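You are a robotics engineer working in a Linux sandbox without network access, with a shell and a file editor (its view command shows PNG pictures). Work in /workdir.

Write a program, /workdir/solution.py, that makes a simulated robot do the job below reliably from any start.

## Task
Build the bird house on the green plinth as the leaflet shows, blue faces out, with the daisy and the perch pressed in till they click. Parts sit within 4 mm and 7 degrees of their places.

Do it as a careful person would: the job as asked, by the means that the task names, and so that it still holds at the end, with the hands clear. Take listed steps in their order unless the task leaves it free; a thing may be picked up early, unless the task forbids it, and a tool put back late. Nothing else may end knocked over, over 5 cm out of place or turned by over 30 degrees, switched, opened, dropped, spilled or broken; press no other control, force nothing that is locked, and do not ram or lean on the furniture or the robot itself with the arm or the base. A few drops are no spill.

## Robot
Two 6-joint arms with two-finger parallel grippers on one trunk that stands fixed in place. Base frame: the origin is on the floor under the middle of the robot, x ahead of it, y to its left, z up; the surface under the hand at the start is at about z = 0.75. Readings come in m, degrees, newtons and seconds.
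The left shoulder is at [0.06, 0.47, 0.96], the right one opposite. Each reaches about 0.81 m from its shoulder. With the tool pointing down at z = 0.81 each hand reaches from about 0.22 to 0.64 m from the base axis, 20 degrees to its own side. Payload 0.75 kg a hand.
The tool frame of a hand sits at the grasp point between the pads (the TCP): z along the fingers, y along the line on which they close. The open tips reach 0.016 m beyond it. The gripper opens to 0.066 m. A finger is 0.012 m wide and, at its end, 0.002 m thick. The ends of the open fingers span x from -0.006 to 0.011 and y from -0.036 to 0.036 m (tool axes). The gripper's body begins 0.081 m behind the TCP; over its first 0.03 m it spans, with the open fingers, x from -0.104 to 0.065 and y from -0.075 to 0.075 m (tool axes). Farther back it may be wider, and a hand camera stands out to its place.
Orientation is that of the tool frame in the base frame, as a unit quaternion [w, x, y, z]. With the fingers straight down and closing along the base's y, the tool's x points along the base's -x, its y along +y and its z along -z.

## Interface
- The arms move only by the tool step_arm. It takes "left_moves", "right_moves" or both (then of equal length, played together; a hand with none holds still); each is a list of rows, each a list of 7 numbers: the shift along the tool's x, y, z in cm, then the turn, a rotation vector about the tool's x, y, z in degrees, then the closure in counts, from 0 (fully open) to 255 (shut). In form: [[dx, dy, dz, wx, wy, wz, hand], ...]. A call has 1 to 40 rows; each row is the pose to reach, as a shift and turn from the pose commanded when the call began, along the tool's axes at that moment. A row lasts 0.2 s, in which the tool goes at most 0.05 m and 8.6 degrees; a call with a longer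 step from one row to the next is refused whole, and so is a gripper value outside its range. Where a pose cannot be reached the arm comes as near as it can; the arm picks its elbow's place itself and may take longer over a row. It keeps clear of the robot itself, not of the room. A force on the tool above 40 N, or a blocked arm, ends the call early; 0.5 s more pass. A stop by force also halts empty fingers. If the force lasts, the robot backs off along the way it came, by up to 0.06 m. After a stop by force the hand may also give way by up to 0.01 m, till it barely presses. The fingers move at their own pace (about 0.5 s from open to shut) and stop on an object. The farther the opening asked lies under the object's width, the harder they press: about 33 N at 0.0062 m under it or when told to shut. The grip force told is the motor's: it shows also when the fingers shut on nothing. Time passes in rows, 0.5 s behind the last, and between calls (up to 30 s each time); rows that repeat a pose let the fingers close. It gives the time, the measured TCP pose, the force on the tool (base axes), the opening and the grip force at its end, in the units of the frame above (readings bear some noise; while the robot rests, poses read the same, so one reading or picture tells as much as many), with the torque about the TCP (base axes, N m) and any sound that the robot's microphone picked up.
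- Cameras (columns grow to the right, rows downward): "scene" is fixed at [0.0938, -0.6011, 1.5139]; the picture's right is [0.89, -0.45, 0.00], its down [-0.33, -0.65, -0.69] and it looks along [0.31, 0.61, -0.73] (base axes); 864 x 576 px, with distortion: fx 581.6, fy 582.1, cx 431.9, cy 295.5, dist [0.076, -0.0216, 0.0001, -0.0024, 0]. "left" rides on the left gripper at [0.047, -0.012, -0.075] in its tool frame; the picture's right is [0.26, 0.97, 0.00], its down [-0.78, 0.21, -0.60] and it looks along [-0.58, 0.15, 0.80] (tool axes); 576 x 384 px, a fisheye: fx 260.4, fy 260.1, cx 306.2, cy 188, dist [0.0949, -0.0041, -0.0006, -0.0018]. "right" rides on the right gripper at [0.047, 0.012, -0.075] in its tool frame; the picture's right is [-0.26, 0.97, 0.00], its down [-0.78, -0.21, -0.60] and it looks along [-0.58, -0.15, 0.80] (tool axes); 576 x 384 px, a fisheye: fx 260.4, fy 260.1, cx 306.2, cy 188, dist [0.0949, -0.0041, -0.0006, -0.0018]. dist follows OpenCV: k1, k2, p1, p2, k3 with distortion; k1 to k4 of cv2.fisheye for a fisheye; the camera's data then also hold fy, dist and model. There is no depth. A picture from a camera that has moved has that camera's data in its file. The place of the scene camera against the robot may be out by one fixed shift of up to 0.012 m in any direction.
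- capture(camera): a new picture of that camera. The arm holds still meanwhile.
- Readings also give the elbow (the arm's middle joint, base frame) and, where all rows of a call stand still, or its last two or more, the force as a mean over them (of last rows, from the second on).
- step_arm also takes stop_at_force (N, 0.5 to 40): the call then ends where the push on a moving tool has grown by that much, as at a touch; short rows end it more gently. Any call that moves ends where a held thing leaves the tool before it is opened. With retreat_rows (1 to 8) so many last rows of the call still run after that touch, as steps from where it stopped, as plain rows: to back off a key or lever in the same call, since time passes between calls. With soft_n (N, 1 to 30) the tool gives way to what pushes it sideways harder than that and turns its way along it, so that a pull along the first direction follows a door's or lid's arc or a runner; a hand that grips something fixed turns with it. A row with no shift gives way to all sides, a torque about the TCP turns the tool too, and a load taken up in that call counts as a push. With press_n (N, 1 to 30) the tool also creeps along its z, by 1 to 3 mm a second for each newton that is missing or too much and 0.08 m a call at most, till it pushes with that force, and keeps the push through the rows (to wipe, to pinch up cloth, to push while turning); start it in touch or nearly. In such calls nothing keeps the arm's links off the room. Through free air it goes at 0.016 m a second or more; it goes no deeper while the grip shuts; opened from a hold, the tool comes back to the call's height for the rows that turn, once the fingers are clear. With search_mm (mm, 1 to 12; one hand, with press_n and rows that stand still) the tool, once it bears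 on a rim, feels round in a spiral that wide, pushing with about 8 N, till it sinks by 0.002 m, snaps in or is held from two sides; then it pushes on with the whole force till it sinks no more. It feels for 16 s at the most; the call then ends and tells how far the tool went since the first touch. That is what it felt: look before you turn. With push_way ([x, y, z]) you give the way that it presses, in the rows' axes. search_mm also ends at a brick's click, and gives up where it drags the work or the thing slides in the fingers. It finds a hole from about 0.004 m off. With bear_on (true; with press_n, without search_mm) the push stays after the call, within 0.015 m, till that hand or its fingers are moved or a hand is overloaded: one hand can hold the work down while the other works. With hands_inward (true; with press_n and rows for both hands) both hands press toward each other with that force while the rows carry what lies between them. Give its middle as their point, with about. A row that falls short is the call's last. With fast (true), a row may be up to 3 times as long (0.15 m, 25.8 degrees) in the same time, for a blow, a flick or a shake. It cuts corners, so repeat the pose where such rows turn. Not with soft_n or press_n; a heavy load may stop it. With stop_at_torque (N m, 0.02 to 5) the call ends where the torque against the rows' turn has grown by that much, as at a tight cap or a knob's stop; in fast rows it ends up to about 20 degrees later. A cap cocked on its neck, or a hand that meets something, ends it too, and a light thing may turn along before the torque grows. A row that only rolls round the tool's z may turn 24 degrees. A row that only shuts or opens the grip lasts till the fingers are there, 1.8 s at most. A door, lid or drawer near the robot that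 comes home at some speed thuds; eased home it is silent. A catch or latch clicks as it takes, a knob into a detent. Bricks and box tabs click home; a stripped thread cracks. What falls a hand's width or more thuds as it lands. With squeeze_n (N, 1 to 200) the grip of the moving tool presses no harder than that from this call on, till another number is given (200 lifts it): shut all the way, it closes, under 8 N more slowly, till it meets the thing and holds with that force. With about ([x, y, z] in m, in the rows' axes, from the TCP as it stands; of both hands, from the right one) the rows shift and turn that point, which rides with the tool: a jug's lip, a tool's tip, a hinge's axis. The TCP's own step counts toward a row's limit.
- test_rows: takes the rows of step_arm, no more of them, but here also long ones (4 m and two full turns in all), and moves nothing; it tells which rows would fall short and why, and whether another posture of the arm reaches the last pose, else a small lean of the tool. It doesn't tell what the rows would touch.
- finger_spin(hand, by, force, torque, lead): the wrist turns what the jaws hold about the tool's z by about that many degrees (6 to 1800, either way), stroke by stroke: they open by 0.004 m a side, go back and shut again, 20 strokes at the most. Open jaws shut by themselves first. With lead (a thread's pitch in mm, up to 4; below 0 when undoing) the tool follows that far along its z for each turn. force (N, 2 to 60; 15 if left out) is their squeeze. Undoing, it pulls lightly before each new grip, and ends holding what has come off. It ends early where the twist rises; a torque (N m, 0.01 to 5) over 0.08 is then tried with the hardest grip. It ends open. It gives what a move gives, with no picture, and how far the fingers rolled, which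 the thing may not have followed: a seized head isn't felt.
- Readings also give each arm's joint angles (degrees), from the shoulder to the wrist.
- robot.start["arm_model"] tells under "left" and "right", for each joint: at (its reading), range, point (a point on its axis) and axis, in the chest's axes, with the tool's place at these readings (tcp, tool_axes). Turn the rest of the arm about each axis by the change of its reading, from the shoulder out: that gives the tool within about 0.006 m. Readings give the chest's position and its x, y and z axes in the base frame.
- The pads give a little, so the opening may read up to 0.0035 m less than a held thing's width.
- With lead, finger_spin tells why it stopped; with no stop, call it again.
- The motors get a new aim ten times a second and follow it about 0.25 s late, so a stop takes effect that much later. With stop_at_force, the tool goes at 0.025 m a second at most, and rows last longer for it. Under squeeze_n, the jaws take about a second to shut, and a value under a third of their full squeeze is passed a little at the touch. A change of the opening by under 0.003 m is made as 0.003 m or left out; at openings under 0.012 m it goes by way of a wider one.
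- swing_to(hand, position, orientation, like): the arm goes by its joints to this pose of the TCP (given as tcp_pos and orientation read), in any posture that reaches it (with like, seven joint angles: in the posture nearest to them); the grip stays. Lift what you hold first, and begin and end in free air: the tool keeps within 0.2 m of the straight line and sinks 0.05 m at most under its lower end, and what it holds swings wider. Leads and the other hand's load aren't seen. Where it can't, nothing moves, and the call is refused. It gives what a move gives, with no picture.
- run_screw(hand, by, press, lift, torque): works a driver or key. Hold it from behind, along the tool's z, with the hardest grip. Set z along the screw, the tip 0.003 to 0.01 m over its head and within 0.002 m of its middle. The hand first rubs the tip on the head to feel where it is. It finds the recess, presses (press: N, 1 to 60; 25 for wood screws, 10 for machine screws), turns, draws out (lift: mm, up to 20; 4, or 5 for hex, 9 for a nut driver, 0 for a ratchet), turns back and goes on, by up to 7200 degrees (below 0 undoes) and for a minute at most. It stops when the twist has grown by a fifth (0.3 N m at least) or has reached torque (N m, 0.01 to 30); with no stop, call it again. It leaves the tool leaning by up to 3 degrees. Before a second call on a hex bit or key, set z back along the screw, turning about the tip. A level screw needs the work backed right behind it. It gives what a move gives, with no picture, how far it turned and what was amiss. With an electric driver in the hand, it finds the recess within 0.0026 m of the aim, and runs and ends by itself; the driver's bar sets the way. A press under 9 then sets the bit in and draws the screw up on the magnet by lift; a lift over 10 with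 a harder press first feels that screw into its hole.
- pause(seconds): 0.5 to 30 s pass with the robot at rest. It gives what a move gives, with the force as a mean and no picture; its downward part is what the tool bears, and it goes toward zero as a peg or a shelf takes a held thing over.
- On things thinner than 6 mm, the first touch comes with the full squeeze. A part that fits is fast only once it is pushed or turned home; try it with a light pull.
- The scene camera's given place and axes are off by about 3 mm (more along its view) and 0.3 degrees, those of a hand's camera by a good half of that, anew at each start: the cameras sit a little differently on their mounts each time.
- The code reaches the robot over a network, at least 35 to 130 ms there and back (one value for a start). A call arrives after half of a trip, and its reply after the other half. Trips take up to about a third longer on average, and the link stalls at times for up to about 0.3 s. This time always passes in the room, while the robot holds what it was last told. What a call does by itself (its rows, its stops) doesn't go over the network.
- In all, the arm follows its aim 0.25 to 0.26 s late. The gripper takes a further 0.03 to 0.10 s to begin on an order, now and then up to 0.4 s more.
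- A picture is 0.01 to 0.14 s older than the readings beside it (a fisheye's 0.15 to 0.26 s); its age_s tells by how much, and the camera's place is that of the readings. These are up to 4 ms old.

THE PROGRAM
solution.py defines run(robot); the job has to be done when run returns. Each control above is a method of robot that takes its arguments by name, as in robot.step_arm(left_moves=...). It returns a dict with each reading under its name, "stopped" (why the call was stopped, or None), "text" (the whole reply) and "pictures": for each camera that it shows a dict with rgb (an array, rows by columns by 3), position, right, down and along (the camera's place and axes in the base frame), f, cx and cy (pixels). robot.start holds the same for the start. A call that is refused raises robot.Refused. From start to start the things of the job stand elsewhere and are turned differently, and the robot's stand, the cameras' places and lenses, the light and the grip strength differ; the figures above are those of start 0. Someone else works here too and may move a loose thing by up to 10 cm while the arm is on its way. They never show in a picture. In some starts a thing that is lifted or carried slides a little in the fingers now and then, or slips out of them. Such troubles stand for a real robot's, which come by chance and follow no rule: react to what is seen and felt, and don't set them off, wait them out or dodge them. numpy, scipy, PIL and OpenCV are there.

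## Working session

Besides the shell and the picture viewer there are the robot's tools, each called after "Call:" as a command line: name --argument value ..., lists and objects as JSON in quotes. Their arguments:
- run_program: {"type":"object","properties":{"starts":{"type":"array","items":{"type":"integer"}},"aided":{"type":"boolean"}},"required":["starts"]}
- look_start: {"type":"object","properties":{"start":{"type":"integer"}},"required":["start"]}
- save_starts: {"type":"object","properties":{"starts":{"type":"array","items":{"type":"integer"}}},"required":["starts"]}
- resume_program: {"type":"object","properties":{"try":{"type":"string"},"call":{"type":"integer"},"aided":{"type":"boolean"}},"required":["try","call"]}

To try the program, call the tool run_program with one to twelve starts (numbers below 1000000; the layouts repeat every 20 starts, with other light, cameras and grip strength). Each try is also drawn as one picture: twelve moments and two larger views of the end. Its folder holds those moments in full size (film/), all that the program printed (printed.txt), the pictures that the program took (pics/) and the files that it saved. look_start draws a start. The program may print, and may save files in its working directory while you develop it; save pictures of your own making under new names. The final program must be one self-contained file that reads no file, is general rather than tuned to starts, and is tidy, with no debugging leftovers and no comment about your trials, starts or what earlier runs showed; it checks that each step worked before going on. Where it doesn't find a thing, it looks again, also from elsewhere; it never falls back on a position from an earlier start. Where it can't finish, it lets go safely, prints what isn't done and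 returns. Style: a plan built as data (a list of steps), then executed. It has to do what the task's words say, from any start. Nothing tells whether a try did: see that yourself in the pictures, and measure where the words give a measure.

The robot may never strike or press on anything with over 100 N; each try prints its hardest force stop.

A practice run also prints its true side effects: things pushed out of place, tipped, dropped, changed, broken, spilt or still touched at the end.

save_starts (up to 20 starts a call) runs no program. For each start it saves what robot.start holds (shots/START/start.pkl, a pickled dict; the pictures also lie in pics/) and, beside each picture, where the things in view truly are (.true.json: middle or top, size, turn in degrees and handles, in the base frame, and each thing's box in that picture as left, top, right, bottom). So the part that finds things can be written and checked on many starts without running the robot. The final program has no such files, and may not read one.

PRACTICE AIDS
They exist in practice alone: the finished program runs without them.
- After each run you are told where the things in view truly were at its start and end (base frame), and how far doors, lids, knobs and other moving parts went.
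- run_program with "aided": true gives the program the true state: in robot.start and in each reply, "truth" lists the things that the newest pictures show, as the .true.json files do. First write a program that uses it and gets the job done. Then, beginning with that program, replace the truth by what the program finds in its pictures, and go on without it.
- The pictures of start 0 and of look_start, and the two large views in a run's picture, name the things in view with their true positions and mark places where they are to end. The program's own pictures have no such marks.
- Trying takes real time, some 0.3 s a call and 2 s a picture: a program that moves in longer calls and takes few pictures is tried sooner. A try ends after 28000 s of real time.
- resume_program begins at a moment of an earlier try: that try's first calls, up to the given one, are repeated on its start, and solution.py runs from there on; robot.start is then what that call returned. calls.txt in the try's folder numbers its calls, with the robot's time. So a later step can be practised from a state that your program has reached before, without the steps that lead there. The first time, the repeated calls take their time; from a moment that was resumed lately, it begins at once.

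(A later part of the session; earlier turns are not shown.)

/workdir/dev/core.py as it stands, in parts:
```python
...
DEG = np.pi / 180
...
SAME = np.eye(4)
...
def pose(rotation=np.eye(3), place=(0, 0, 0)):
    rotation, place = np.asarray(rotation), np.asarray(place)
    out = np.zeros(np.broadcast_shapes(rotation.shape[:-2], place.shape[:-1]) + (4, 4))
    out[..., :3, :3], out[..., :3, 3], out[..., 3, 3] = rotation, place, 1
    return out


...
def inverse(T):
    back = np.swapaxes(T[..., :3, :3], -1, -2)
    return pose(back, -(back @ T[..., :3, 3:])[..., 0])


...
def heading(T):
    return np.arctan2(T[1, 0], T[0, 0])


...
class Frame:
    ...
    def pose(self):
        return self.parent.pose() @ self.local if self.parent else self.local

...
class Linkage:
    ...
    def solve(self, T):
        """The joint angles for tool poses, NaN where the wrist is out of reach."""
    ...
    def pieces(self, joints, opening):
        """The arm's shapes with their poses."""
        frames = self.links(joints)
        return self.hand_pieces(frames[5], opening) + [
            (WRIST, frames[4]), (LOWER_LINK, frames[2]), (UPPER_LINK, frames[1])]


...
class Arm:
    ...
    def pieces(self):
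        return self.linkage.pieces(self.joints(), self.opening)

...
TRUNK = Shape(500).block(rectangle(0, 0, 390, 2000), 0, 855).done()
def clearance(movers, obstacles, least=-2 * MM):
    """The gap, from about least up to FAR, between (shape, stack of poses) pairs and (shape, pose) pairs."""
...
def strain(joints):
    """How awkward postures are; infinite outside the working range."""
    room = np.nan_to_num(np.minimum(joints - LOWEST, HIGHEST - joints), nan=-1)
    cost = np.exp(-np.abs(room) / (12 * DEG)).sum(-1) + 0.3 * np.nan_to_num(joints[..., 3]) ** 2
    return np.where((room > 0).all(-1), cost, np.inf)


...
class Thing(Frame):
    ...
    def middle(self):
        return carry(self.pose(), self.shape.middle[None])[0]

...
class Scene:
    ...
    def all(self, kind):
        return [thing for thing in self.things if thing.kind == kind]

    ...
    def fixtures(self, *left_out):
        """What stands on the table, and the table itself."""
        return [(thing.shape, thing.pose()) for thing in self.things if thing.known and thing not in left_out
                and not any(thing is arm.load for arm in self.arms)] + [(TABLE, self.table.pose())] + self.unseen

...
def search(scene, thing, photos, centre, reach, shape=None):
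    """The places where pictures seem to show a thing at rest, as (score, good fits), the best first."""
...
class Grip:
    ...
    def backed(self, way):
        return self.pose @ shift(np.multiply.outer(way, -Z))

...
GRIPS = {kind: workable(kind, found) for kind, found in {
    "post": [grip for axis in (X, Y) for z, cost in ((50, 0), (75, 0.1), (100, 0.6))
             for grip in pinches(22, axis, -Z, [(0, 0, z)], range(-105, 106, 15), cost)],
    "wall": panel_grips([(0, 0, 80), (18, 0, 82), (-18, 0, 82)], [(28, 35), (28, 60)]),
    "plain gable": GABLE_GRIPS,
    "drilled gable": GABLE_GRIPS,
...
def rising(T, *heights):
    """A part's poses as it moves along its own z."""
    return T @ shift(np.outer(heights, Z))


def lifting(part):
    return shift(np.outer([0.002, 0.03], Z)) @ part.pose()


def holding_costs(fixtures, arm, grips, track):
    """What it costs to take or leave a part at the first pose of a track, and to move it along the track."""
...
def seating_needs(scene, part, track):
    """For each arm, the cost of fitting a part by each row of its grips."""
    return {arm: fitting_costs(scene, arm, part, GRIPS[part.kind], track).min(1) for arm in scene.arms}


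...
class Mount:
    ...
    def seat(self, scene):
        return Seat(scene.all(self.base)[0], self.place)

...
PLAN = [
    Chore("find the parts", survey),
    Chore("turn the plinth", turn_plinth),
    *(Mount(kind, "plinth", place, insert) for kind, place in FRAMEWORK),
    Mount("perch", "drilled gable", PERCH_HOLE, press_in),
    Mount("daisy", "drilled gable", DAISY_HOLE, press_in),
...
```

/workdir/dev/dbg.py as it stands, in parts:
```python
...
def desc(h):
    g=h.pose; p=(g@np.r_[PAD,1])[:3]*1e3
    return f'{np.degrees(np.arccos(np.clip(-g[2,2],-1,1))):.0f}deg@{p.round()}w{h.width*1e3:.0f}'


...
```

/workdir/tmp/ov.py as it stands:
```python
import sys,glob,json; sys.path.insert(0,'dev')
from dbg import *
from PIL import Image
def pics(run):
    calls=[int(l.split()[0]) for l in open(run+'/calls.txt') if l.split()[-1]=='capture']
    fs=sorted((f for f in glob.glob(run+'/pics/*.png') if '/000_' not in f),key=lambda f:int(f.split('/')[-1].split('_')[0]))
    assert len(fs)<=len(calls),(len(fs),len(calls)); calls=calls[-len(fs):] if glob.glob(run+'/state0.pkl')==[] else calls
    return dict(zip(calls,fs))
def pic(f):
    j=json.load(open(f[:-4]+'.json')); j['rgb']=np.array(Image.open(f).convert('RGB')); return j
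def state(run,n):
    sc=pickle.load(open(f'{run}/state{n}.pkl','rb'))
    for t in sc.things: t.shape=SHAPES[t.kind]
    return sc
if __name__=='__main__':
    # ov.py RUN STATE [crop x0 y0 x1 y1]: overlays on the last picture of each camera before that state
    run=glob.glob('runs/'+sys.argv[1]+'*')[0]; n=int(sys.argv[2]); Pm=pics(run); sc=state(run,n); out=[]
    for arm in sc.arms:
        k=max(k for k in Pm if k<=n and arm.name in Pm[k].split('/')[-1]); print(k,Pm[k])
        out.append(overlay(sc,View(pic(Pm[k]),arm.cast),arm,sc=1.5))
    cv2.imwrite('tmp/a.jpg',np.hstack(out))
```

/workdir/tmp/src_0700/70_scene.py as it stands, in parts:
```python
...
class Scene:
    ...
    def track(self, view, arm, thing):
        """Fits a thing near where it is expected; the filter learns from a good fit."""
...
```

```bash
cd /workdir; cat tmp/p8.py; cat > tmp/a2.py <<'P'
import sys; sys.path[:0]=['.','dev','tmp']
from ov import *
for run,n,i in (('049_start61',748,12),('049_start68',663,12),('049_start95',787,13),('051_start97',940,12)):
    sc=state('runs/'+run,n); st=PLAN[i]; seat=st.seat(sc); track=rising(seat.pose(),0,.01,.032); g=GRIPS['fence']
    parts=[p for p in sc.all('fence') if p.parent.kind!='plinth']
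    needs=seating_needs(sc,parts[0],track)
    print(run,'plinth',sc.all('plinth')[0].middle().round(3),heading(sc.all('plinth')[0].pose())/DEG)
    for part in parts:
        arm=sc.arms[1]
        c=holding_costs(sc.fixtures(part),arm,g,lifting(part)).min(1)
        for r in range(len(c)):
            if np.isfinite([c[r],needs[arm][r],needs[sc.arms[0]][r]]).any() and part is parts[0]: print('  ',desc(g[r,0]),'pick %.1f'%c[r],'seat R %.1f L %.1f'%(needs[arm][r],needs[sc.arms[0]][r]))
P
python3 tmp/a2.py
```

```text
import sys; sys.path.insert(0,'tmp')
from p4 import *
I=int(sys.argv[1]); kind=SEATS[I][0]; G=GRIPS[kind]; G=G[G.width>0]
for n in map(int,sys.argv[2:]):
    sc,pl=setup(n,I); part=[t for t in sc.all(kind) if t.parent is not pl][0]; a=sc.arms[1]
    H=part.pose()@G.pose
    q=a.linkage.solve(H); q2=a.linkage.solve(H@shift(-STANDOFF*Z)); ok=np.isfinite(strain(q)+strain(q2))&(H[:,2,2]<-.8)
    print(n,(part.middle()*1e3).round(),part.pose()[:3,2].round(2),[(t.kind,(t.pose()[:2,3]*1e3).round().tolist()) for t in sc.things if t.kind in ROUGH+('right board',)])
    names=[t.kind for t in sc.things if t is not part]+['table']; fx=sc.fixtures(part); g=G[ok]
    pcs=a.linkage.pieces(q[ok],g.opening); pn=['palm','f1','f2','wrist','lower']
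    gaps=np.array([[clearance([p],[f],-1) for p in pcs[:5]] for f in fx]); m=gaps.min(1); best=np.argsort(-m.min(0))[:6]
    for b in best:
        print('   ',desc(g[b]),'tilt',round(np.degrees(np.arccos(min(1,-H[ok][b,2,2])))),[(names[k],pn[gaps[k,:,b].argmin()],round(float(m[k,b])*1e3,1)) for k in np.argsort(m[:,b])[:2]])
049_start61 plinth [ 0.34 -0.07  0.76] -23.67883936336539
   20deg@[ 0.  0. 44.]w60 pick 1.2 seat R inf L inf
   10deg@[ 0.  0. 44.]w60 pick 0.5 seat R 7.0 L inf
   0deg@[ 0.  0. 44.]w60 pick 0.3 seat R inf L inf
   10deg@[ 0.  0. 44.]w60 pick 0.2 seat R inf L inf
   20deg@[ 0.  0. 44.]w60 pick 0.3 seat R inf L inf
   30deg@[ 0.  0. 44.]w60 pick 0.4 seat R inf L inf
   40deg@[ 0. -0. 44.]w60 pick 3.8 seat R inf L inf
   70deg@[-8.  0. 46.]w6 pick 1.1 seat R inf L inf
   60deg@[-8.  0. 46.]w6 pick 0.9 seat R inf L inf
   50deg@[-8.  0. 46.]w6 pick 0.7 seat R inf L inf
   40deg@[-8.  0. 46.]w6 pick 0.5 seat R inf L inf
   30deg@[-8.  0. 46.]w6 pick 0.4 seat R inf L inf
   20deg@[-8.  0. 46.]w6 pick 0.4 seat R inf L inf
   10deg@[-8.  0. 46.]w6 pick 0.3 seat R inf L inf
   0deg@[-8.  0. 46.]w6 pick 0.3 seat R inf L inf
   10deg@[-8.  0. 46.]w6 pick 0.3 seat R inf L inf
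   20deg@[-8.  0. 46.]w6 pick 0.4 seat R inf L inf
   30deg@[-8.  0. 46.]w6 pick 0.4 seat R inf L inf
   40deg@[-8.  0. 46.]w6 pick 0.5 seat R inf L inf
   50deg@[-8.  0. 46.]w6 pick 0.5 seat R inf L inf
   60deg@[-8.  0. 46.]w6 pick 0.6 seat R inf L inf
   70deg@[ 8.  0. 46.]w6 pick 1.2 seat R inf L inf
   60deg@[ 8.  0. 46.]w6 pick 0.9 seat R inf L inf
   50deg@[ 8.  0. 46.]w6 pick 0.7 seat R inf L inf
   40deg@[ 8.  0. 46.]w6 pick 0.6 seat R inf L inf
   30deg@[ 8.  0. 46.]w6 pick 0.4 seat R inf L inf
   20deg@[ 8.  0. 46.]w6 pick 0.4 seat R inf L inf
   10deg@[ 8.  0. 46.]w6 pick 0.3 seat R inf L inf
   0deg@[ 8.  0. 46.]w6 pick 0.3 seat R inf L inf
   10deg@[ 8.  0. 46.]w6 pick 0.3 seat R inf L inf
   20deg@[ 8.  0. 46.]w6 pick 0.3 seat R inf L inf
   30deg@[ 8.  0. 46.]w6 pick 0.4 seat R inf L inf
   40deg@[ 8.  0. 46.]w6 pick 0.4 seat R inf L inf
   50deg@[ 8.  0. 46.]w6 pick 0.5 seat R inf L inf
   60deg@[ 8.  0. 46.]w6 pick 0.6 seat R inf L inf
   70deg@[-24.   0.  46.]w6 pick 1.2 seat R inf L inf
   60deg@[-24.   0.  46.]w6 pick 0.8 seat R inf L inf
   50deg@[-24.   0.  46.]w6 pick 0.6 seat R inf L inf
   40deg@[-24.   0.  46.]w6 pick 0.5 seat R inf L inf
   30deg@[-24.   0.  46.]w6 pick 0.4 seat R inf L inf
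   20deg@[-24.   0.  46.]w6 pick 0.4 seat R inf L inf
   10deg@[-24.   0.  46.]w6 pick 0.3 seat R 10.4 L 11.7
   0deg@[-24.   0.  46.]w6 pick 0.3 seat R inf L inf
   10deg@[-24.   0.  46.]w6 pick 0.4 seat R inf L inf
   20deg@[-24.   0.  46.]w6 pick 0.4 seat R inf L inf
   30deg@[-24.   0.  46.]w6 pick 0.4 seat R inf L inf
   40deg@[-24.   0.  46.]w6 pick 0.5 seat R inf L inf
   50deg@[-24.   0.  46.]w6 pick 0.6 seat R inf L inf
   60deg@[-24.   0.  46.]w6 pick 0.7 seat R inf L inf
   70deg@[24.  0. 46.]w6 pick 1.2 seat R inf L inf
   60deg@[24.  0. 46.]w6 pick 0.9 seat R inf L inf
   50deg@[24.  0. 46.]w6 pick 0.7 seat R inf L inf
   40deg@[24.  0. 46.]w6 pick 0.6 seat R inf L inf
   30deg@[24.  0. 46.]w6 pick 0.5 seat R inf L inf
   20deg@[24.  0. 46.]w6 pick 0.4 seat R inf L inf
   10deg@[24.  0. 46.]w6 pick 0.3 seat R inf L inf
   0deg@[24.  0. 46.]w6 pick 0.3 seat R inf L inf
   10deg@[24.  0. 46.]w6 pick 0.3 seat R 12.9 L 14.1
   20deg@[24.  0. 46.]w6 pick 0.3 seat R inf L inf
   30deg@[24.  0. 46.]w6 pick 0.3 seat R inf L inf
   40deg@[24.  0. 46.]w6 pick 0.4 seat R inf L inf
   50deg@[24.  0. 46.]w6 pick 0.5 seat R inf L inf
   60deg@[24.  0. 46.]w6 pick 0.6 seat R inf L inf
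049_start68 plinth [0.38 0.02 0.77] -20.85147837003156
   40deg@[ 0.  0. 44.]w60 pick 4.3 seat R inf L inf
   30deg@[ 0.  0. 44.]w60 pick inf seat R 2.2 L inf
   20deg@[ 0.  0. 44.]w60 pick 1.3 seat R 1.5 L inf
   10deg@[ 0.  0. 44.]w60 pick 0.6 seat R 2.3 L 3.7
   0deg@[ 0.  0. 44.]w60 pick 0.4 seat R inf L inf
   10deg@[ 0.  0. 44.]w60 pick 0.3 seat R inf L 3.5
   20deg@[ 0.  0. 44.]w60 pick 0.3 seat R inf L inf
   30deg@[ 0.  0. 44.]w60 pick 0.4 seat R 2.4 L inf
   40deg@[ 0. -0. 44.]w60 pick 0.7 seat R inf L inf
   50deg@[ 0. -0. 44.]w60 pick 13.7 seat R inf L inf
   70deg@[-8.  0. 46.]w6 pick 1.7 seat R inf L inf
   60deg@[-8.  0. 46.]w6 pick 1.1 seat R inf L inf
   50deg@[-8.  0. 46.]w6 pick 0.8 seat R inf L inf
   40deg@[-8.  0. 46.]w6 pick 0.7 seat R inf L inf
   30deg@[-8.  0. 46.]w6 pick 0.4 seat R 7.9 L inf
   20deg@[-8.  0. 46.]w6 pick 0.4 seat R inf L inf
   10deg@[-8.  0. 46.]w6 pick 0.4 seat R inf L inf
   0deg@[-8.  0. 46.]w6 pick 0.4 seat R inf L inf
   10deg@[-8.  0. 46.]w6 pick 0.4 seat R inf L inf
   20deg@[-8.  0. 46.]w6 pick 0.4 seat R inf L inf
   30deg@[-8.  0. 46.]w6 pick 0.5 seat R inf L inf
   40deg@[-8.  0. 46.]w6 pick 0.6 seat R inf L inf
   50deg@[-8.  0. 46.]w6 pick 0.7 seat R inf L inf
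   60deg@[-8.  0. 46.]w6 pick 0.7 seat R inf L inf
   70deg@[ 8.  0. 46.]w6 pick 1.6 seat R inf L inf
   60deg@[ 8.  0. 46.]w6 pick 1.2 seat R inf L inf
   50deg@[ 8.  0. 46.]w6 pick 0.9 seat R inf L inf
   40deg@[ 8.  0. 46.]w6 pick 0.6 seat R inf L inf
   30deg@[ 8.  0. 46.]w6 pick 0.5 seat R inf L inf
   20deg@[ 8.  0. 46.]w6 pick 0.4 seat R inf L inf
   10deg@[ 8.  0. 46.]w6 pick 0.4 seat R inf L inf
   0deg@[ 8.  0. 46.]w6 pick 0.4 seat R inf L inf
   10deg@[ 8.  0. 46.]w6 pick 0.3 seat R inf L inf
   20deg@[ 8.  0. 46.]w6 pick 0.4 seat R inf L inf
   30deg@[ 8.  0. 46.]w6 pick 0.5 seat R inf L inf
   40deg@[ 8.  0. 46.]w6 pick 0.5 seat R inf L inf
   50deg@[ 8.  0. 46.]w6 pick 0.6 seat R inf L inf
   60deg@[ 8.  0. 46.]w6 pick 0.7 seat R inf L inf
   70deg@[-24.   0.  46.]w6 pick 1.8 seat R inf L inf
   60deg@[-24.   0.  46.]w6 pick 1.1 seat R inf L inf
   50deg@[-24.   0.  46.]w6 pick 0.8 seat R inf L inf
   40deg@[-24.   0.  46.]w6 pick 0.6 seat R inf L inf
   30deg@[-24.   0.  46.]w6 pick 0.5 seat R inf L inf
   20deg@[-24.   0.  46.]w6 pick 0.4 seat R 8.7 L inf
   10deg@[-24.   0.  46.]w6 pick 0.4 seat R 8.9 L 9.0
   0deg@[-24.   0.  46.]w6 pick 0.4 seat R inf L inf
   10deg@[-24.   0.  46.]w6 pick 0.4 seat R inf L inf
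   20deg@[-24.   0.  46.]w6 pick 0.4 seat R inf L inf
   30deg@[-24.   0.  46.]w6 pick 0.4 seat R inf L inf
   40deg@[-24.   0.  46.]w6 pick 0.7 seat R inf L inf
   50deg@[-24.   0.  46.]w6 pick 0.7 seat R inf L inf
   60deg@[-24.   0.  46.]w6 pick 0.8 seat R inf L inf
   70deg@[24.  0. 46.]w6 pick 1.6 seat R inf L inf
   60deg@[24.  0. 46.]w6 pick 1.2 seat R inf L inf
   50deg@[24.  0. 46.]w6 pick 0.9 seat R inf L inf
   40deg@[24.  0. 46.]w6 pick 0.6 seat R inf L inf
   30deg@[24.  0. 46.]w6 pick 0.5 seat R inf L inf
   20deg@[24.  0. 46.]w6 pick 0.4 seat R inf L inf
   10deg@[24.  0. 46.]w6 pick 0.4 seat R inf L inf
   0deg@[24.  0. 46.]w6 pick 0.4 seat R inf L inf
   10deg@[24.  0. 46.]w6 pick 0.3 seat R 7.9 L 8.0
   20deg@[24.  0. 46.]w6 pick 0.4 seat R 6.3 L 6.8
   30deg@[24.  0. 46.]w6 pick 0.5 seat R inf L inf
   40deg@[24.  0. 46.]w6 pick 0.5 seat R inf L inf
   50deg@[24.  0. 46.]w6 pick 0.6 seat R inf L inf
   60deg@[24.  0. 46.]w6 pick 0.7 seat R inf L inf
049_start95 plinth [0.41 0.1  0.76] 8.42149731121037
   50deg@[ 0.  0. 44.]w60 pick 3.7 seat R inf L inf
   40deg@[ 0.  0. 44.]w60 pick 3.0 seat R 15.1 L inf
   20deg@[ 0.  0. 44.]w60 pick 0.8 seat R inf L inf
   10deg@[ 0.  0. 44.]w60 pick 0.4 seat R inf L inf
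   0deg@[ 0.  0. 44.]w60 pick 0.3 seat R inf L inf
   10deg@[ 0.  0. 44.]w60 pick 0.2 seat R inf L inf
   20deg@[ 0.  0. 44.]w60 pick 0.3 seat R inf L inf
   30deg@[ 0.  0. 44.]w60 pick 3.5 seat R inf L inf
   40deg@[ 0. -0. 44.]w60 pick 2.8 seat R inf L inf
   50deg@[ 0. -0. 44.]w60 pick 5.3 seat R inf L inf
   60deg@[ 0.  0. 44.]w60 pick 15.4 seat R inf L inf
   60deg@[-8.  0. 46.]w6 pick 1.7 seat R inf L inf
   50deg@[-8.  0. 46.]w6 pick 0.7 seat R inf L inf
   40deg@[-8.  0. 46.]w6 pick 0.6 seat R inf L inf
   30deg@[-8.  0. 46.]w6 pick 0.4 seat R inf L inf
   20deg@[-8.  0. 46.]w6 pick 0.3 seat R inf L inf
   10deg@[-8.  0. 46.]w6 pick 0.3 seat R inf L inf
   0deg@[-8.  0. 46.]w6 pick 0.3 seat R inf L inf
   10deg@[-8.  0. 46.]w6 pick 0.3 seat R inf L inf
   20deg@[-8.  0. 46.]w6 pick 0.3 seat R inf L inf
   30deg@[-8.  0. 46.]w6 pick 0.5 seat R inf L inf
   40deg@[-8.  0. 46.]w6 pick 2.1 seat R inf L inf
   50deg@[-8.  0. 46.]w6 pick 11.8 seat R inf L inf
   60deg@[ 8.  0. 46.]w6 pick 1.1 seat R inf L inf
   50deg@[ 8.  0. 46.]w6 pick 0.7 seat R inf L inf
   40deg@[ 8.  0. 46.]w6 pick 0.6 seat R inf L inf
   30deg@[ 8.  0. 46.]w6 pick 0.4 seat R inf L inf
   20deg@[ 8.  0. 46.]w6 pick 0.3 seat R inf L inf
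   10deg@[ 8.  0. 46.]w6 pick 0.3 seat R inf L inf
   0deg@[ 8.  0. 46.]w6 pick 0.3 seat R inf L inf
   10deg@[ 8.  0. 46.]w6 pick 0.3 seat R inf L inf
   20deg@[ 8.  0. 46.]w6 pick 0.4 seat R inf L inf
   30deg@[ 8.  0. 46.]w6 pick 0.6 seat R inf L inf
   40deg@[ 8.  0. 46.]w6 pick 3.5 seat R inf L inf
   60deg@[-24.   0.  46.]w6 pick 17.6 seat R inf L inf
   50deg@[-24.   0.  46.]w6 pick 0.8 seat R inf L inf
   40deg@[-24.   0.  46.]w6 pick 0.5 seat R inf L inf
   30deg@[-24.   0.  46.]w6 pick 0.4 seat R inf L inf
   20deg@[-24.   0.  46.]w6 pick 0.3 seat R inf L inf
   10deg@[-24.   0.  46.]w6 pick 0.3 seat R inf L inf
   0deg@[-24.   0.  46.]w6 pick 0.3 seat R inf L inf
   10deg@[-24.   0.  46.]w6 pick 0.3 seat R inf L inf
   20deg@[-24.   0.  46.]w6 pick 0.3 seat R inf L inf
   30deg@[-24.   0.  46.]w6 pick 0.4 seat R inf L inf
   40deg@[-24.   0.  46.]w6 pick 1.0 seat R inf L inf
   50deg@[-24.   0.  46.]w6 pick 6.8 seat R inf L inf
   60deg@[24.  0. 46.]w6 pick 1.0 seat R inf L inf
   50deg@[24.  0. 46.]w6 pick 0.7 seat R inf L inf
   40deg@[24.  0. 46.]w6 pick 0.5 seat R inf L inf
   30deg@[24.  0. 46.]w6 pick 0.4 seat R inf L inf
   20deg@[24.  0. 46.]w6 pick 0.3 seat R inf L inf
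   10deg@[24.  0. 46.]w6 pick 0.3 seat R inf L inf
   0deg@[24.  0. 46.]w6 pick 0.3 seat R inf L inf
   10deg@[24.  0. 46.]w6 pick 0.3 seat R inf L inf
   20deg@[24.  0. 46.]w6 pick 0.3 seat R inf L inf
   30deg@[24.  0. 46.]w6 pick 0.7 seat R inf L inf
   40deg@[24.  0. 46.]w6 pick 5.1 seat R inf L inf
051_start97 plinth [0.34 0.01 0.77] -17.611183037374175
   40deg@[ 0.  0. 44.]w60 pick 3.9 seat R inf L inf
   20deg@[ 0.  0. 44.]w60 pick 1.2 seat R inf L inf
   10deg@[ 0.  0. 44.]w60 pick 0.6 seat R 15.3 L 16.7
   0deg@[ 0.  0. 44.]w60 pick 0.3 seat R inf L inf
   10deg@[ 0.  0. 44.]w60 pick 0.3 seat R inf L inf
   20deg@[ 0.  0. 44.]w60 pick 0.3 seat R inf L inf
   30deg@[ 0.  0. 44.]w60 pick 0.4 seat R inf L inf
   40deg@[ 0. -0. 44.]w60 pick 1.2 seat R inf L inf
   50deg@[ 0. -0. 44.]w60 pick 3.8 seat R inf L inf
   70deg@[-8.  0. 46.]w6 pick 1.6 seat R inf L inf
   60deg@[-8.  0. 46.]w6 pick 1.1 seat R inf L inf
   50deg@[-8.  0. 46.]w6 pick 0.8 seat R inf L inf
   40deg@[-8.  0. 46.]w6 pick 0.7 seat R inf L inf
   30deg@[-8.  0. 46.]w6 pick 0.4 seat R inf L inf
   20deg@[-8.  0. 46.]w6 pick 0.4 seat R inf L inf
   10deg@[-8.  0. 46.]w6 pick 0.4 seat R inf L inf
   0deg@[-8.  0. 46.]w6 pick 0.4 seat R inf L inf
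   10deg@[-8.  0. 46.]w6 pick 0.3 seat R inf L inf
   20deg@[-8.  0. 46.]w6 pick 0.3 seat R inf L inf
   30deg@[-8.  0. 46.]w6 pick 0.5 seat R inf L inf
   40deg@[-8.  0. 46.]w6 pick 0.6 seat R inf L inf
   50deg@[-8.  0. 46.]w6 pick 0.7 seat R inf L inf
   60deg@[-8.  0. 46.]w6 pick 0.7 seat R inf L inf
   70deg@[ 8.  0. 46.]w6 pick 1.5 seat R inf L inf
   60deg@[ 8.  0. 46.]w6 pick 1.1 seat R inf L inf
   50deg@[ 8.  0. 46.]w6 pick 0.9 seat R inf L inf
   40deg@[ 8.  0. 46.]w6 pick 0.6 seat R inf L inf
   30deg@[ 8.  0. 46.]w6 pick 0.5 seat R inf L inf
   20deg@[ 8.  0. 46.]w6 pick 0.4 seat R inf L inf
   10deg@[ 8.  0. 46.]w6 pick 0.4 seat R inf L inf
   0deg@[ 8.  0. 46.]w6 pick 0.4 seat R inf L inf
   10deg@[ 8.  0. 46.]w6 pick 0.3 seat R inf L inf
   20deg@[ 8.  0. 46.]w6 pick 0.4 seat R inf L inf
   30deg@[ 8.  0. 46.]w6 pick 0.5 seat R inf L inf
   40deg@[ 8.  0. 46.]w6 pick 0.5 seat R inf L inf
   50deg@[ 8.  0. 46.]w6 pick 0.6 seat R inf L inf
   60deg@[ 8.  0. 46.]w6 pick 0.7 seat R inf L inf
   70deg@[-24.   0.  46.]w6 pick 1.7 seat R inf L inf
   60deg@[-24.   0.  46.]w6 pick 1.1 seat R inf L inf
   50deg@[-24.   0.  46.]w6 pick 0.8 seat R inf L inf
   40deg@[-24.   0.  46.]w6 pick 0.6 seat R inf L inf
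   30deg@[-24.   0.  46.]w6 pick 0.5 seat R inf L inf
   20deg@[-24.   0.  46.]w6 pick 0.4 seat R inf L inf
   10deg@[-24.   0.  46.]w6 pick 0.3 seat R 16.4 L 16.5
   0deg@[-24.   0.  46.]w6 pick 0.4 seat R inf L inf
   10deg@[-24.   0.  46.]w6 pick 0.4 seat R inf L inf
   20deg@[-24.   0.  46.]w6 pick 0.4 seat R inf L inf
   30deg@[-24.   0.  46.]w6 pick 0.4 seat R inf L inf
   40deg@[-24.   0.  46.]w6 pick 0.7 seat R inf L inf
   50deg@[-24.   0.  46.]w6 pick 0.7 seat R inf L inf
   60deg@[-24.   0.  46.]w6 pick 0.8 seat R inf L inf
   70deg@[24.  0. 46.]w6 pick 1.5 seat R inf L inf
   60deg@[24.  0. 46.]w6 pick 1.2 seat R inf L inf
   50deg@[24.  0. 46.]w6 pick 0.9 seat R inf L inf
   40deg@[24.  0. 46.]w6 pick 0.6 seat R inf L inf
   30deg@[24.  0. 46.]w6 pick 0.5 seat R inf L inf
   20deg@[24.  0. 46.]w6 pick 0.4 seat R inf L inf
   10deg@[24.  0. 46.]w6 pick 0.4 seat R inf L inf
   0deg@[24.  0. 46.]w6 pick 0.4 seat R inf L inf
   10deg@[24.  0. 46.]w6 pick 0.3 seat R inf L inf
   20deg@[24.  0. 46.]w6 pick 0.3 seat R inf L inf
   30deg@[24.  0. 46.]w6 pick 0.5 seat R inf L inf
   40deg@[24.  0. 46.]w6 pick 0.5 seat R inf L inf
   50deg@[24.  0. 46.]w6 pick 0.6 seat R inf L inf
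   60deg@[24.  0. 46.]w6 pick 0.7 seat R inf L inf
```

```bash
cd /workdir; cat > tmp/a2.py <<'P'
import sys; sys.path[:0]=['.','dev','tmp']
from ov import *
for run,n,i in (('049_start61',748,12),('049_start95',787,13),('051_start97',940,12),('049_start68',663,12)):
    sc=state('runs/'+run,n); st=PLAN[i]; seat=st.seat(sc); track=rising(seat.pose(),0,.01,.032); G=GRIPS['fence']
    part=[p for p in sc.all('fence') if p.parent.kind!='plinth'][0]
    print(run,'plinth',sc.all('plinth')[0].middle().round(3),round(heading(sc.all('plinth')[0].pose())/DEG),'seat',seat.pose()[:3,3].round(3))
    names=[t.kind for t in sc.things if t.known and t is not part]+['table','trunk']; fx=sc.fixtures(part)+[(TRUNK,SAME)]
    a=sc.arms[1]
    for r in range(len(G.width)):
      for k in range(2):
        g=G[r,k]
        if abs(g.width-.06)>1e-4 or g.cost: continue
        H=track[0]@g.pose; lean=np.degrees(np.arctan2(*(inverse(seat.pose())@H)[1:3,2]*[1,-1]))
        if not 5<lean<55: continue
        q=a.linkage.solve(np.array([track[0]@g.backed(g.standoff),H]))
        pcs=a.linkage.pieces(q,np.full(2,g.opening)); pn=['palm','f1','f2','wrist','lower']
        gaps=np.array([[clearance([p],[f],-1).min() for p in pcs[:5]] for f in fx]); m=gaps.min(1)
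        print('  ',round(lean),(q[1]/DEG).round(),'str %.1f'%strain(q).max(),[(names[k],pn[gaps[k].argmin()],round(float(m[k])*1e3,1)) for k in np.argsort(m)[:2]])
P
python3 tmp/a2.py
```

```text
049_start61 plinth [ 0.34 -0.07  0.76] -24 seat [ 0.26 -0.12  0.76]
   50 [  56.   20.  142.  165.   32. -174.] str inf [('trunk', 'palm', -15.7), ('perch', 'f2', 6.2)]
   40 [  57.   17.  137.  156.   14. -164.] str inf [('trunk', 'f1', -10.6), ('perch', 'f2', 6.4)]
   30 [ 58.  16. 130.  47.   6. -54.] str inf [('trunk', 'f1', -7.1), ('perch', 'f2', 6.6)]
   20 [ 59.  18. 123.   7.  20. -14.] str 0.7 [('trunk', 'f1', -3.7), ('perch', 'f2', 7.0)]
   10 [ 60.  21. 114.   2.  35.  -8.] str 0.3 [('trunk', 'f1', -0.2), ('daisy', 'f2', 2.9)]
   10 [ 59.  20. 116.   2.  34. 172.] str inf [('drilled gable', 'palm', -1.6), ('trunk', 'f2', -0.6)]
   20 [ 59.  17. 124.   8.  19. 165.] str inf [('trunk', 'f2', -4.5), ('drilled gable', 'palm', -3.4)]
   30 [ 58.  16. 131.  56.   5. 116.] str inf [('trunk', 'palm', -14.0), ('perch', 'f1', 7.2)]
   40 [ 57.  17. 138. 157.  16.  15.] str inf [('trunk', 'palm', -21.1), ('perch', 'f1', 7.0)]
   50 [ 56.  21. 142. 166.  34.   5.] str inf [('trunk', 'palm', -30.1), ('perch', 'f1', 7.1)]
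049_start95 plinth [0.41 0.1  0.76] 8 seat [0.48 0.04 0.76]
   50 [ 38.  61.  53.  57.  52. -91.] str 1.4 [('leaflet', 'palm', -8.5), ('perch', 'f1', 5.1)]
   40 [ 41.  62.  46.  41.  56. -76.] str 1.5 [('leaflet', 'palm', -1.6), ('perch', 'f1', 5.3)]
   30 [ 43.  66.  33.  27.  65. -63.] str inf [('leaflet', 'palm', 4.8), ('perch', 'f1', 5.5)]
   20 [nan nan nan nan nan nan] str inf [('plinth', 'palm', 32.0), ('roof', 'palm', 32.0)]
   10 [nan nan nan nan nan nan] str inf [('plinth', 'palm', 32.0), ('roof', 'palm', 32.0)]
   10 [nan nan nan nan nan nan] str inf [('plinth', 'palm', 32.0), ('roof', 'palm', 32.0)]
   20 [nan nan nan nan nan nan] str inf [('plinth', 'palm', 32.0), ('roof', 'palm', 32.0)]
   30 [ 43.  65.  36.  27.  64. 115.] str inf [('leaflet', 'palm', 2.8), ('perch', 'f2', 5.7)]
   40 [ 40.  61.  47.  42.  55. 102.] str 1.4 [('leaflet', 'palm', -3.9), ('perch', 'f2', 5.7)]
   50 [38. 61. 54. 57. 52. 88.] str 1.4 [('leaflet', 'palm', -11.1), ('perch', 'f2', 5.9)]
051_start97 plinth [0.34 0.01 0.77] -18 seat [ 0.26 -0.04  0.76]
   50 [  61.   25.  128.  159.   24. -168.] str inf [('trunk', 'palm', -13.9), ('perch', 'f2', 5.3)]
   40 [  62.   24.  122.  130.    8. -138.] str inf [('trunk', 'f1', -9.6), ('perch', 'f2', 5.6)]
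   30 [ 63.  24. 115.  22.  12. -30.] str inf [('trunk', 'f1', -6.9), ('perch', 'f2', 5.9)]
   20 [ 64.  26. 107.   6.  27. -14.] str 0.4 [('trunk', 'f1', -4.4), ('perch', 'f2', 6.1)]
   10 [64. 30. 98.  2. 42. -9.] str 0.2 [('trunk', 'f1', -1.8), ('daisy', 'f2', 2.8)]
   10 [ 64.  29.  99.   2.  42. 171.] str inf [('trunk', 'f2', -2.1), ('drilled gable', 'palm', -1.6)]
   20 [ 64.  26. 108.   6.  26. 166.] str inf [('trunk', 'f2', -4.4), ('drilled gable', 'palm', -3.0)]
   30 [ 63.  24. 116.  24.  11. 148.] str inf [('trunk', 'f2', -7.7), ('perch', 'f1', 6.3)]
   40 [ 62.  24. 123. 135.   9.  36.] str inf [('trunk', 'palm', -11.1), ('perch', 'f1', 6.1)]
   50 [ 61.  26. 128. 160.  25.  11.] str inf [('trunk', 'palm', -19.6), ('perch', 'f1', 6.4)]
049_start68 plinth [0.38 0.02 0.77] -21 seat [ 0.3  -0.03  0.76]
   50 [  58.   29.  121.  155.   21. -164.] str inf [('trunk', 'palm', -1.1), ('perch', 'f2', 5.3)]
   40 [  59.   27.  115.  107.    7. -115.] str inf [('perch', 'f2', 5.5), ('trunk', 'palm', 7.8)]
   30 [ 59.  28. 108.  19.  15. -26.] str 1.0 [('perch', 'f2', 5.7), ('trunk', 'palm', 11.4)]
   20 [ 60.  31.  99.   6.  31. -14.] str 0.4 [('perch', 'f2', 5.6), ('daisy', 'f2', 12.7)]
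   10 [ 61.  35.  89.   2.  46. -10.] str 0.2 [('daisy', 'f2', 3.1), ('perch', 'f2', 5.8)]
   10 [ 61.  34.  91.   2.  45. 170.] str inf [('drilled gable', 'palm', -2.5), ('daisy', 'f1', 4.1)]
   20 [ 60.  30. 101.   6.  30. 166.] str inf [('drilled gable', 'palm', -2.4), ('perch', 'f1', 6.2)]
   30 [ 59.  28. 109.  20.  14. 152.] str 1.4 [('perch', 'f1', 6.1), ('trunk', 'palm', 9.5)]
   40 [ 59.  27. 116. 115.   7.  57.] str inf [('trunk', 'palm', 3.6), ('perch', 'f1', 5.7)]
   50 [ 58.  29. 122. 156.  22.  15.] str inf [('trunk', 'palm', -2.5), ('perch', 'f1', 5.5)]
```

```bash
cd /workdir; cat > tmp/a3.py <<'P'
import sys,re; sys.path[:0]=['.','dev','tmp']
from ov import *
rows=[]
for run in sorted(glob.glob('runs/04[689]*')+glob.glob('runs/05[01]*')):
    t=open(run+'/out.txt').read(); m=re.search(r'best_stand \(\d+s\) (.*)',t); 
    if not m: continue
    out=[]
    for k in (2,10,12):
        s=re.search(r'=== \[(\d+)\] \d+s step %d '%k,t)
        if s:
            T=state(run,int(s[1])).all('plinth')[0].pose(); out.append(f'{T[0,3]*1e3:.0f},{T[1,3]*1e3:.0f},{heading(T)/DEG:.0f}')
    cs=[re.search(r'step %d .*\n(?:.*\n)*?.*way_from_table \(\d+s\) ([\d.inf]+)'%k,t) for k in (10,11,12,13,14)]
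    n=int(run.split('start')[1]); rows.append((n%20,run[5:],m[1],out,[c[1] for c in cs if c]))
for r in sorted(rows): print(*r)
P
python3 tmp/a3.py; cat tmp/p7.py tmp/p4.py | head -70
```

```text
0 048_start60 [0.37 0.04] -16 ['372,41,-19', '372,43,-19', '382,55,-14'] ['6.2', '7.9', '1.6', '3.7', '1.0']
0 049_start80 [0.37 0.04] -16 ['367,40,-19', '367,42,-19', '368,46,-18'] ['4.9', '8.4', '2.1', '2.1', '0.8']
1 049_start61 [ 0.34 -0.08] -22 ['344,-81,-25', '342,-79,-24', '343,-75,-24'] ['7.0', '7.0', '7.4', '1.9', '0.5']
1 051_start81 [ 0.34 -0.08] -22 ['342,-81,-25'] []
2 048_start62 [0.37 0.05] -16 ['374,48,-13', '373,49,-13', '374,51,-13'] ['17.8', '8.3', '1.6', '3.6', '0.9']
3 048_start63 [0.4  0.04] -19 ['405,43,-21', '401,45,-23', '402,47,-22'] ['11.9', '9.4', '1.7', '3.4', '0.9']
3 051_start83 [0.41 0.04] -19 ['406,46,-21'] []
4 048_start64 [ 0.37 -0.11] -26 ['375,-105,-28', '375,-104,-28', '376,-102,-28'] ['17.6', '9.4', '1.5', '1.4', '0.6']
5 049_start65 [0.37 0.06] -15 ['371,58,-18', '371,59,-18', '371,61,-18'] ['3.3', '8.8', '2.1', '2.0', '1.0']
6 050_start66 [ 0.41 -0.03] -23 ['408,-25,-26', '406,-23,-25', '407,-19,-24'] ['6.4', '8.3', '2.2', 'inf']
7 050_start67 [0.36 0.07] -14 ['358,63,-17'] []
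7 051_start87 [0.36 0.07] -14 ['359,63,-17', '358,65,-17', '358,67,-17'] ['13.3', '9.0', '1.8', '14.9', '0.9']
8 049_start68 [0.38 0.02] -19 ['381,13,-22', '378,14,-21', '378,17,-21'] ['2.7', '10.9', '2.5', '1.9', '1.0']
9 050_start69 [0.35 0.06] -14 ['354,64,-16'] []
9 051_start89 [0.35 0.06] -14 ['355,62,-15', '354,64,-15', '354,67,-15'] ['14.3', '8.4', '2.0', '1.9', '0.9']
10 050_start70 [0.37 0.05] -15 ['367,44,-19', '365,47,-19', '367,51,-17'] ['15.7', '7.6', '2.0', '2.0', '0.8']
11 049_start71 [0.37 0.  ] -18 ['368,3,-16', '366,5,-16', '367,8,-16'] ['15.6', '8.4', '2.2', '1.9', '0.9']
12 050_start72 [0.37 0.01] -18 ['372,16,-20', '370,17,-20', '371,20,-20'] ['6.1', '8.4', '2.3', '1.9', '0.8']
13 046_start53 [0.36 0.12] -12 ['350,120,-14', '348,120,-14', '347,123,-14'] ['13.4', '5.4', '3.5', '3.4', '1.4']
13 050_start73 [0.36 0.12] -12 ['356,119,-15', '352,119,-16', '353,121,-16'] ['17.6', '9.8', '2.5', 'inf']
14 046_start54 [ 0.39 -0.03] -22 ['388,-32,-25', '386,-31,-24', '386,-18,-28'] ['13.3', '8.6', '1.6', '1.7', '0.8']
15 046_start55 [0.41 0.07] -49 ['423,73,-51'] []
15 048_start75 [0.4 0.1] 13 ['400,87,7', '399,88,7', '399,91,7'] ['2.8', '7.8', '1.4']
15 049_start95 [0.41 0.1 ] 11 ['416,94,8', '416,95,8', '414,98,9'] ['3.2', '8.2', '1.7', '18.0', '2.7']
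16 046_start56 [ 0.39 -0.04] -23 ['388,-37,-21', '388,-37,-21', '387,-34,-21'] ['10.6', '4.8', '1.5', '2.5', '0.7']
17 048_start77 [0.34 0.  ] -15 ['336,8,-17', '333,9,-17', '334,13,-16'] ['13.2', '9.1', '11.1', '2.1', '0.8']
17 051_start97 [0.34 0.  ] -15 ['337,7,-18', '335,5,-18', '335,8,-18'] ['19.6', '9.6', '15.7', '1.9', '0.7']
18 046_start58 [ 0.35 -0.11] -24 ['352,-110,-21', '352,-108,-21', '353,-105,-20'] ['1.8', '5.1', '3.2', '1.1', '0.6']
19 046_start59 [0.39 0.12] 1 ['395,121,-2', '393,123,-3', '392,125,-2'] ['5.2', '6.2', '2.0', '3.8', '1.9']
19 051_start99 [0.35 0.12] 19 ['354,124,16', '353,126,17'] ['17.1']
import sys,time; sys.path.insert(0,'tmp')
from p4 import *
I0=int(sys.argv[1])
for n in map(int,sys.argv[2:]):
    sc,pl=setup(n,I0); g=pl.pose(); s=f'{n:2d} ({g[0,3]:.2f} {g[1,3]:+.2f} {heading(g)/DEG:3.0f}) '
    for k,T in SEATS[I0:]:
        parts=[t for t in sc.all(k) if t.parent is not pl]; d=FITS[k].depth*MM; t0=time.time(); track=rising(pl.pose()@T,0,d/2,d+.012)
        w=way_from_table(sc,parts,track)
        if w.part is None: s+=k[:2]+':NONE '; parts[0].put(pl,pl.pose()@T,spread(.1,.1)); continue
        s+=f"{k[:2]}{w.cost:.0f}{w.arm.name[0]}"+(f'w{w.grip.width*1e3:.0f}' if k in('fence','perch') else ''); part=w.part
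        for _ in range(3):
            if w.next_grip is None: break
            a=sc.other(w.arm); w.arm.load=None; a.load=part; a.grip=w.next_grip; part.put(a.hand,a.hand.pose()@inverse(a.grip.pose),spread(.1,.1))
            s+='>'+(f'w{a.grip.width*1e3:.0f}' if k in('fence','perch') else ''); w=way_from_hand(sc,a,track)
            if not np.isfinite(w.cost): s+='STUCK'; break
        for a in sc.arms: a.load=None
        s+=(f'({time.time()-t0:.0f}s) ' if time.time()-t0>6 else ' ')
        part.put(pl,pl.pose()@T,spread(.1,.1))
    print(s,flush=True)
import sys,time; sys.path.insert(0,'dev')
from truth import *
import core
f=lambda v:''.join('.' if not np.isfinite(x) else str(min(9,round(x))) for x in v)
def setup(n,I):
    sc=true_scene(n); pl=sc.all('plinth')[0]
    try: goal=pickle.load(open(f'tmp/goal{n}.pkl','rb'))
    except OSError: goal=best_stand(sc); pickle.dump(goal,open(f'tmp/goal{n}.pkl','wb'))
    pl.put(sc.table,goal,spread(.1,.1))
    for k,T in SEATS[:I]: [t for t in sc.all(k) if t.parent is not pl][0].put(pl,pl.pose()@T,spread(.1,.1))
    return sc,pl
if __name__=='__main__':
  I=int(sys.argv[1]); kind=SEATS[I][0]; G=GRIPS[kind]; d=FITS[kind].depth*MM
  pts=(G.poses[:,0]@np.r_[TIP if kind in('perch','daisy') else PAD,1])[:,:3]*1e3; key=[(tuple(p.round().astype(int).tolist()),round(w*1e3)) for p,w in zip(pts,G.widths[:,0])]; keys=list(dict.fromkeys(key))
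  lean=np.degrees(np.arctan2(np.cross(G.poses[:,0,:3,2],-Z)@(Y if kind=='fence' else X)+0,-G.poses[:,0,2,2])); lean=np.where(G.widths[:,0]>.055,np.degrees(np.arctan2(np.cross(G.poses[:,0,:3,2],-Z)@X,-G.poses[:,0,2,2])),lean).round()
  def show(v): return ' '.join(f(v[[i for i in range(len(key)) if key[i]==k]]) for k in keys)
  print([(k,[int(lean[i]) for i in range(len(key)) if key[i]==k][::2]) for k in keys])
  for n in map(int,sys.argv[2:]):
    sc,pl=setup(n,I); track=rising(pl.pose()@SEATS[I][1],0,d/2,d+.012)
    for a in sc.arms:
        for part in [t for t in sc.all(kind) if t.parent is not pl]:
            pk=holding_costs(sc.fixtures(part),a,G.poses,G.widths,lifting(part)).min(1)
            if np.isfinite(pk).any(): print(f'{n:2d}',a.name[0],'pick',show(pk))
        v=seating_costs(sc,a,part,track)
        if np.isfinite(v).any(): print(f'{n:2d}',a.name[0],'seat',show(v))
```

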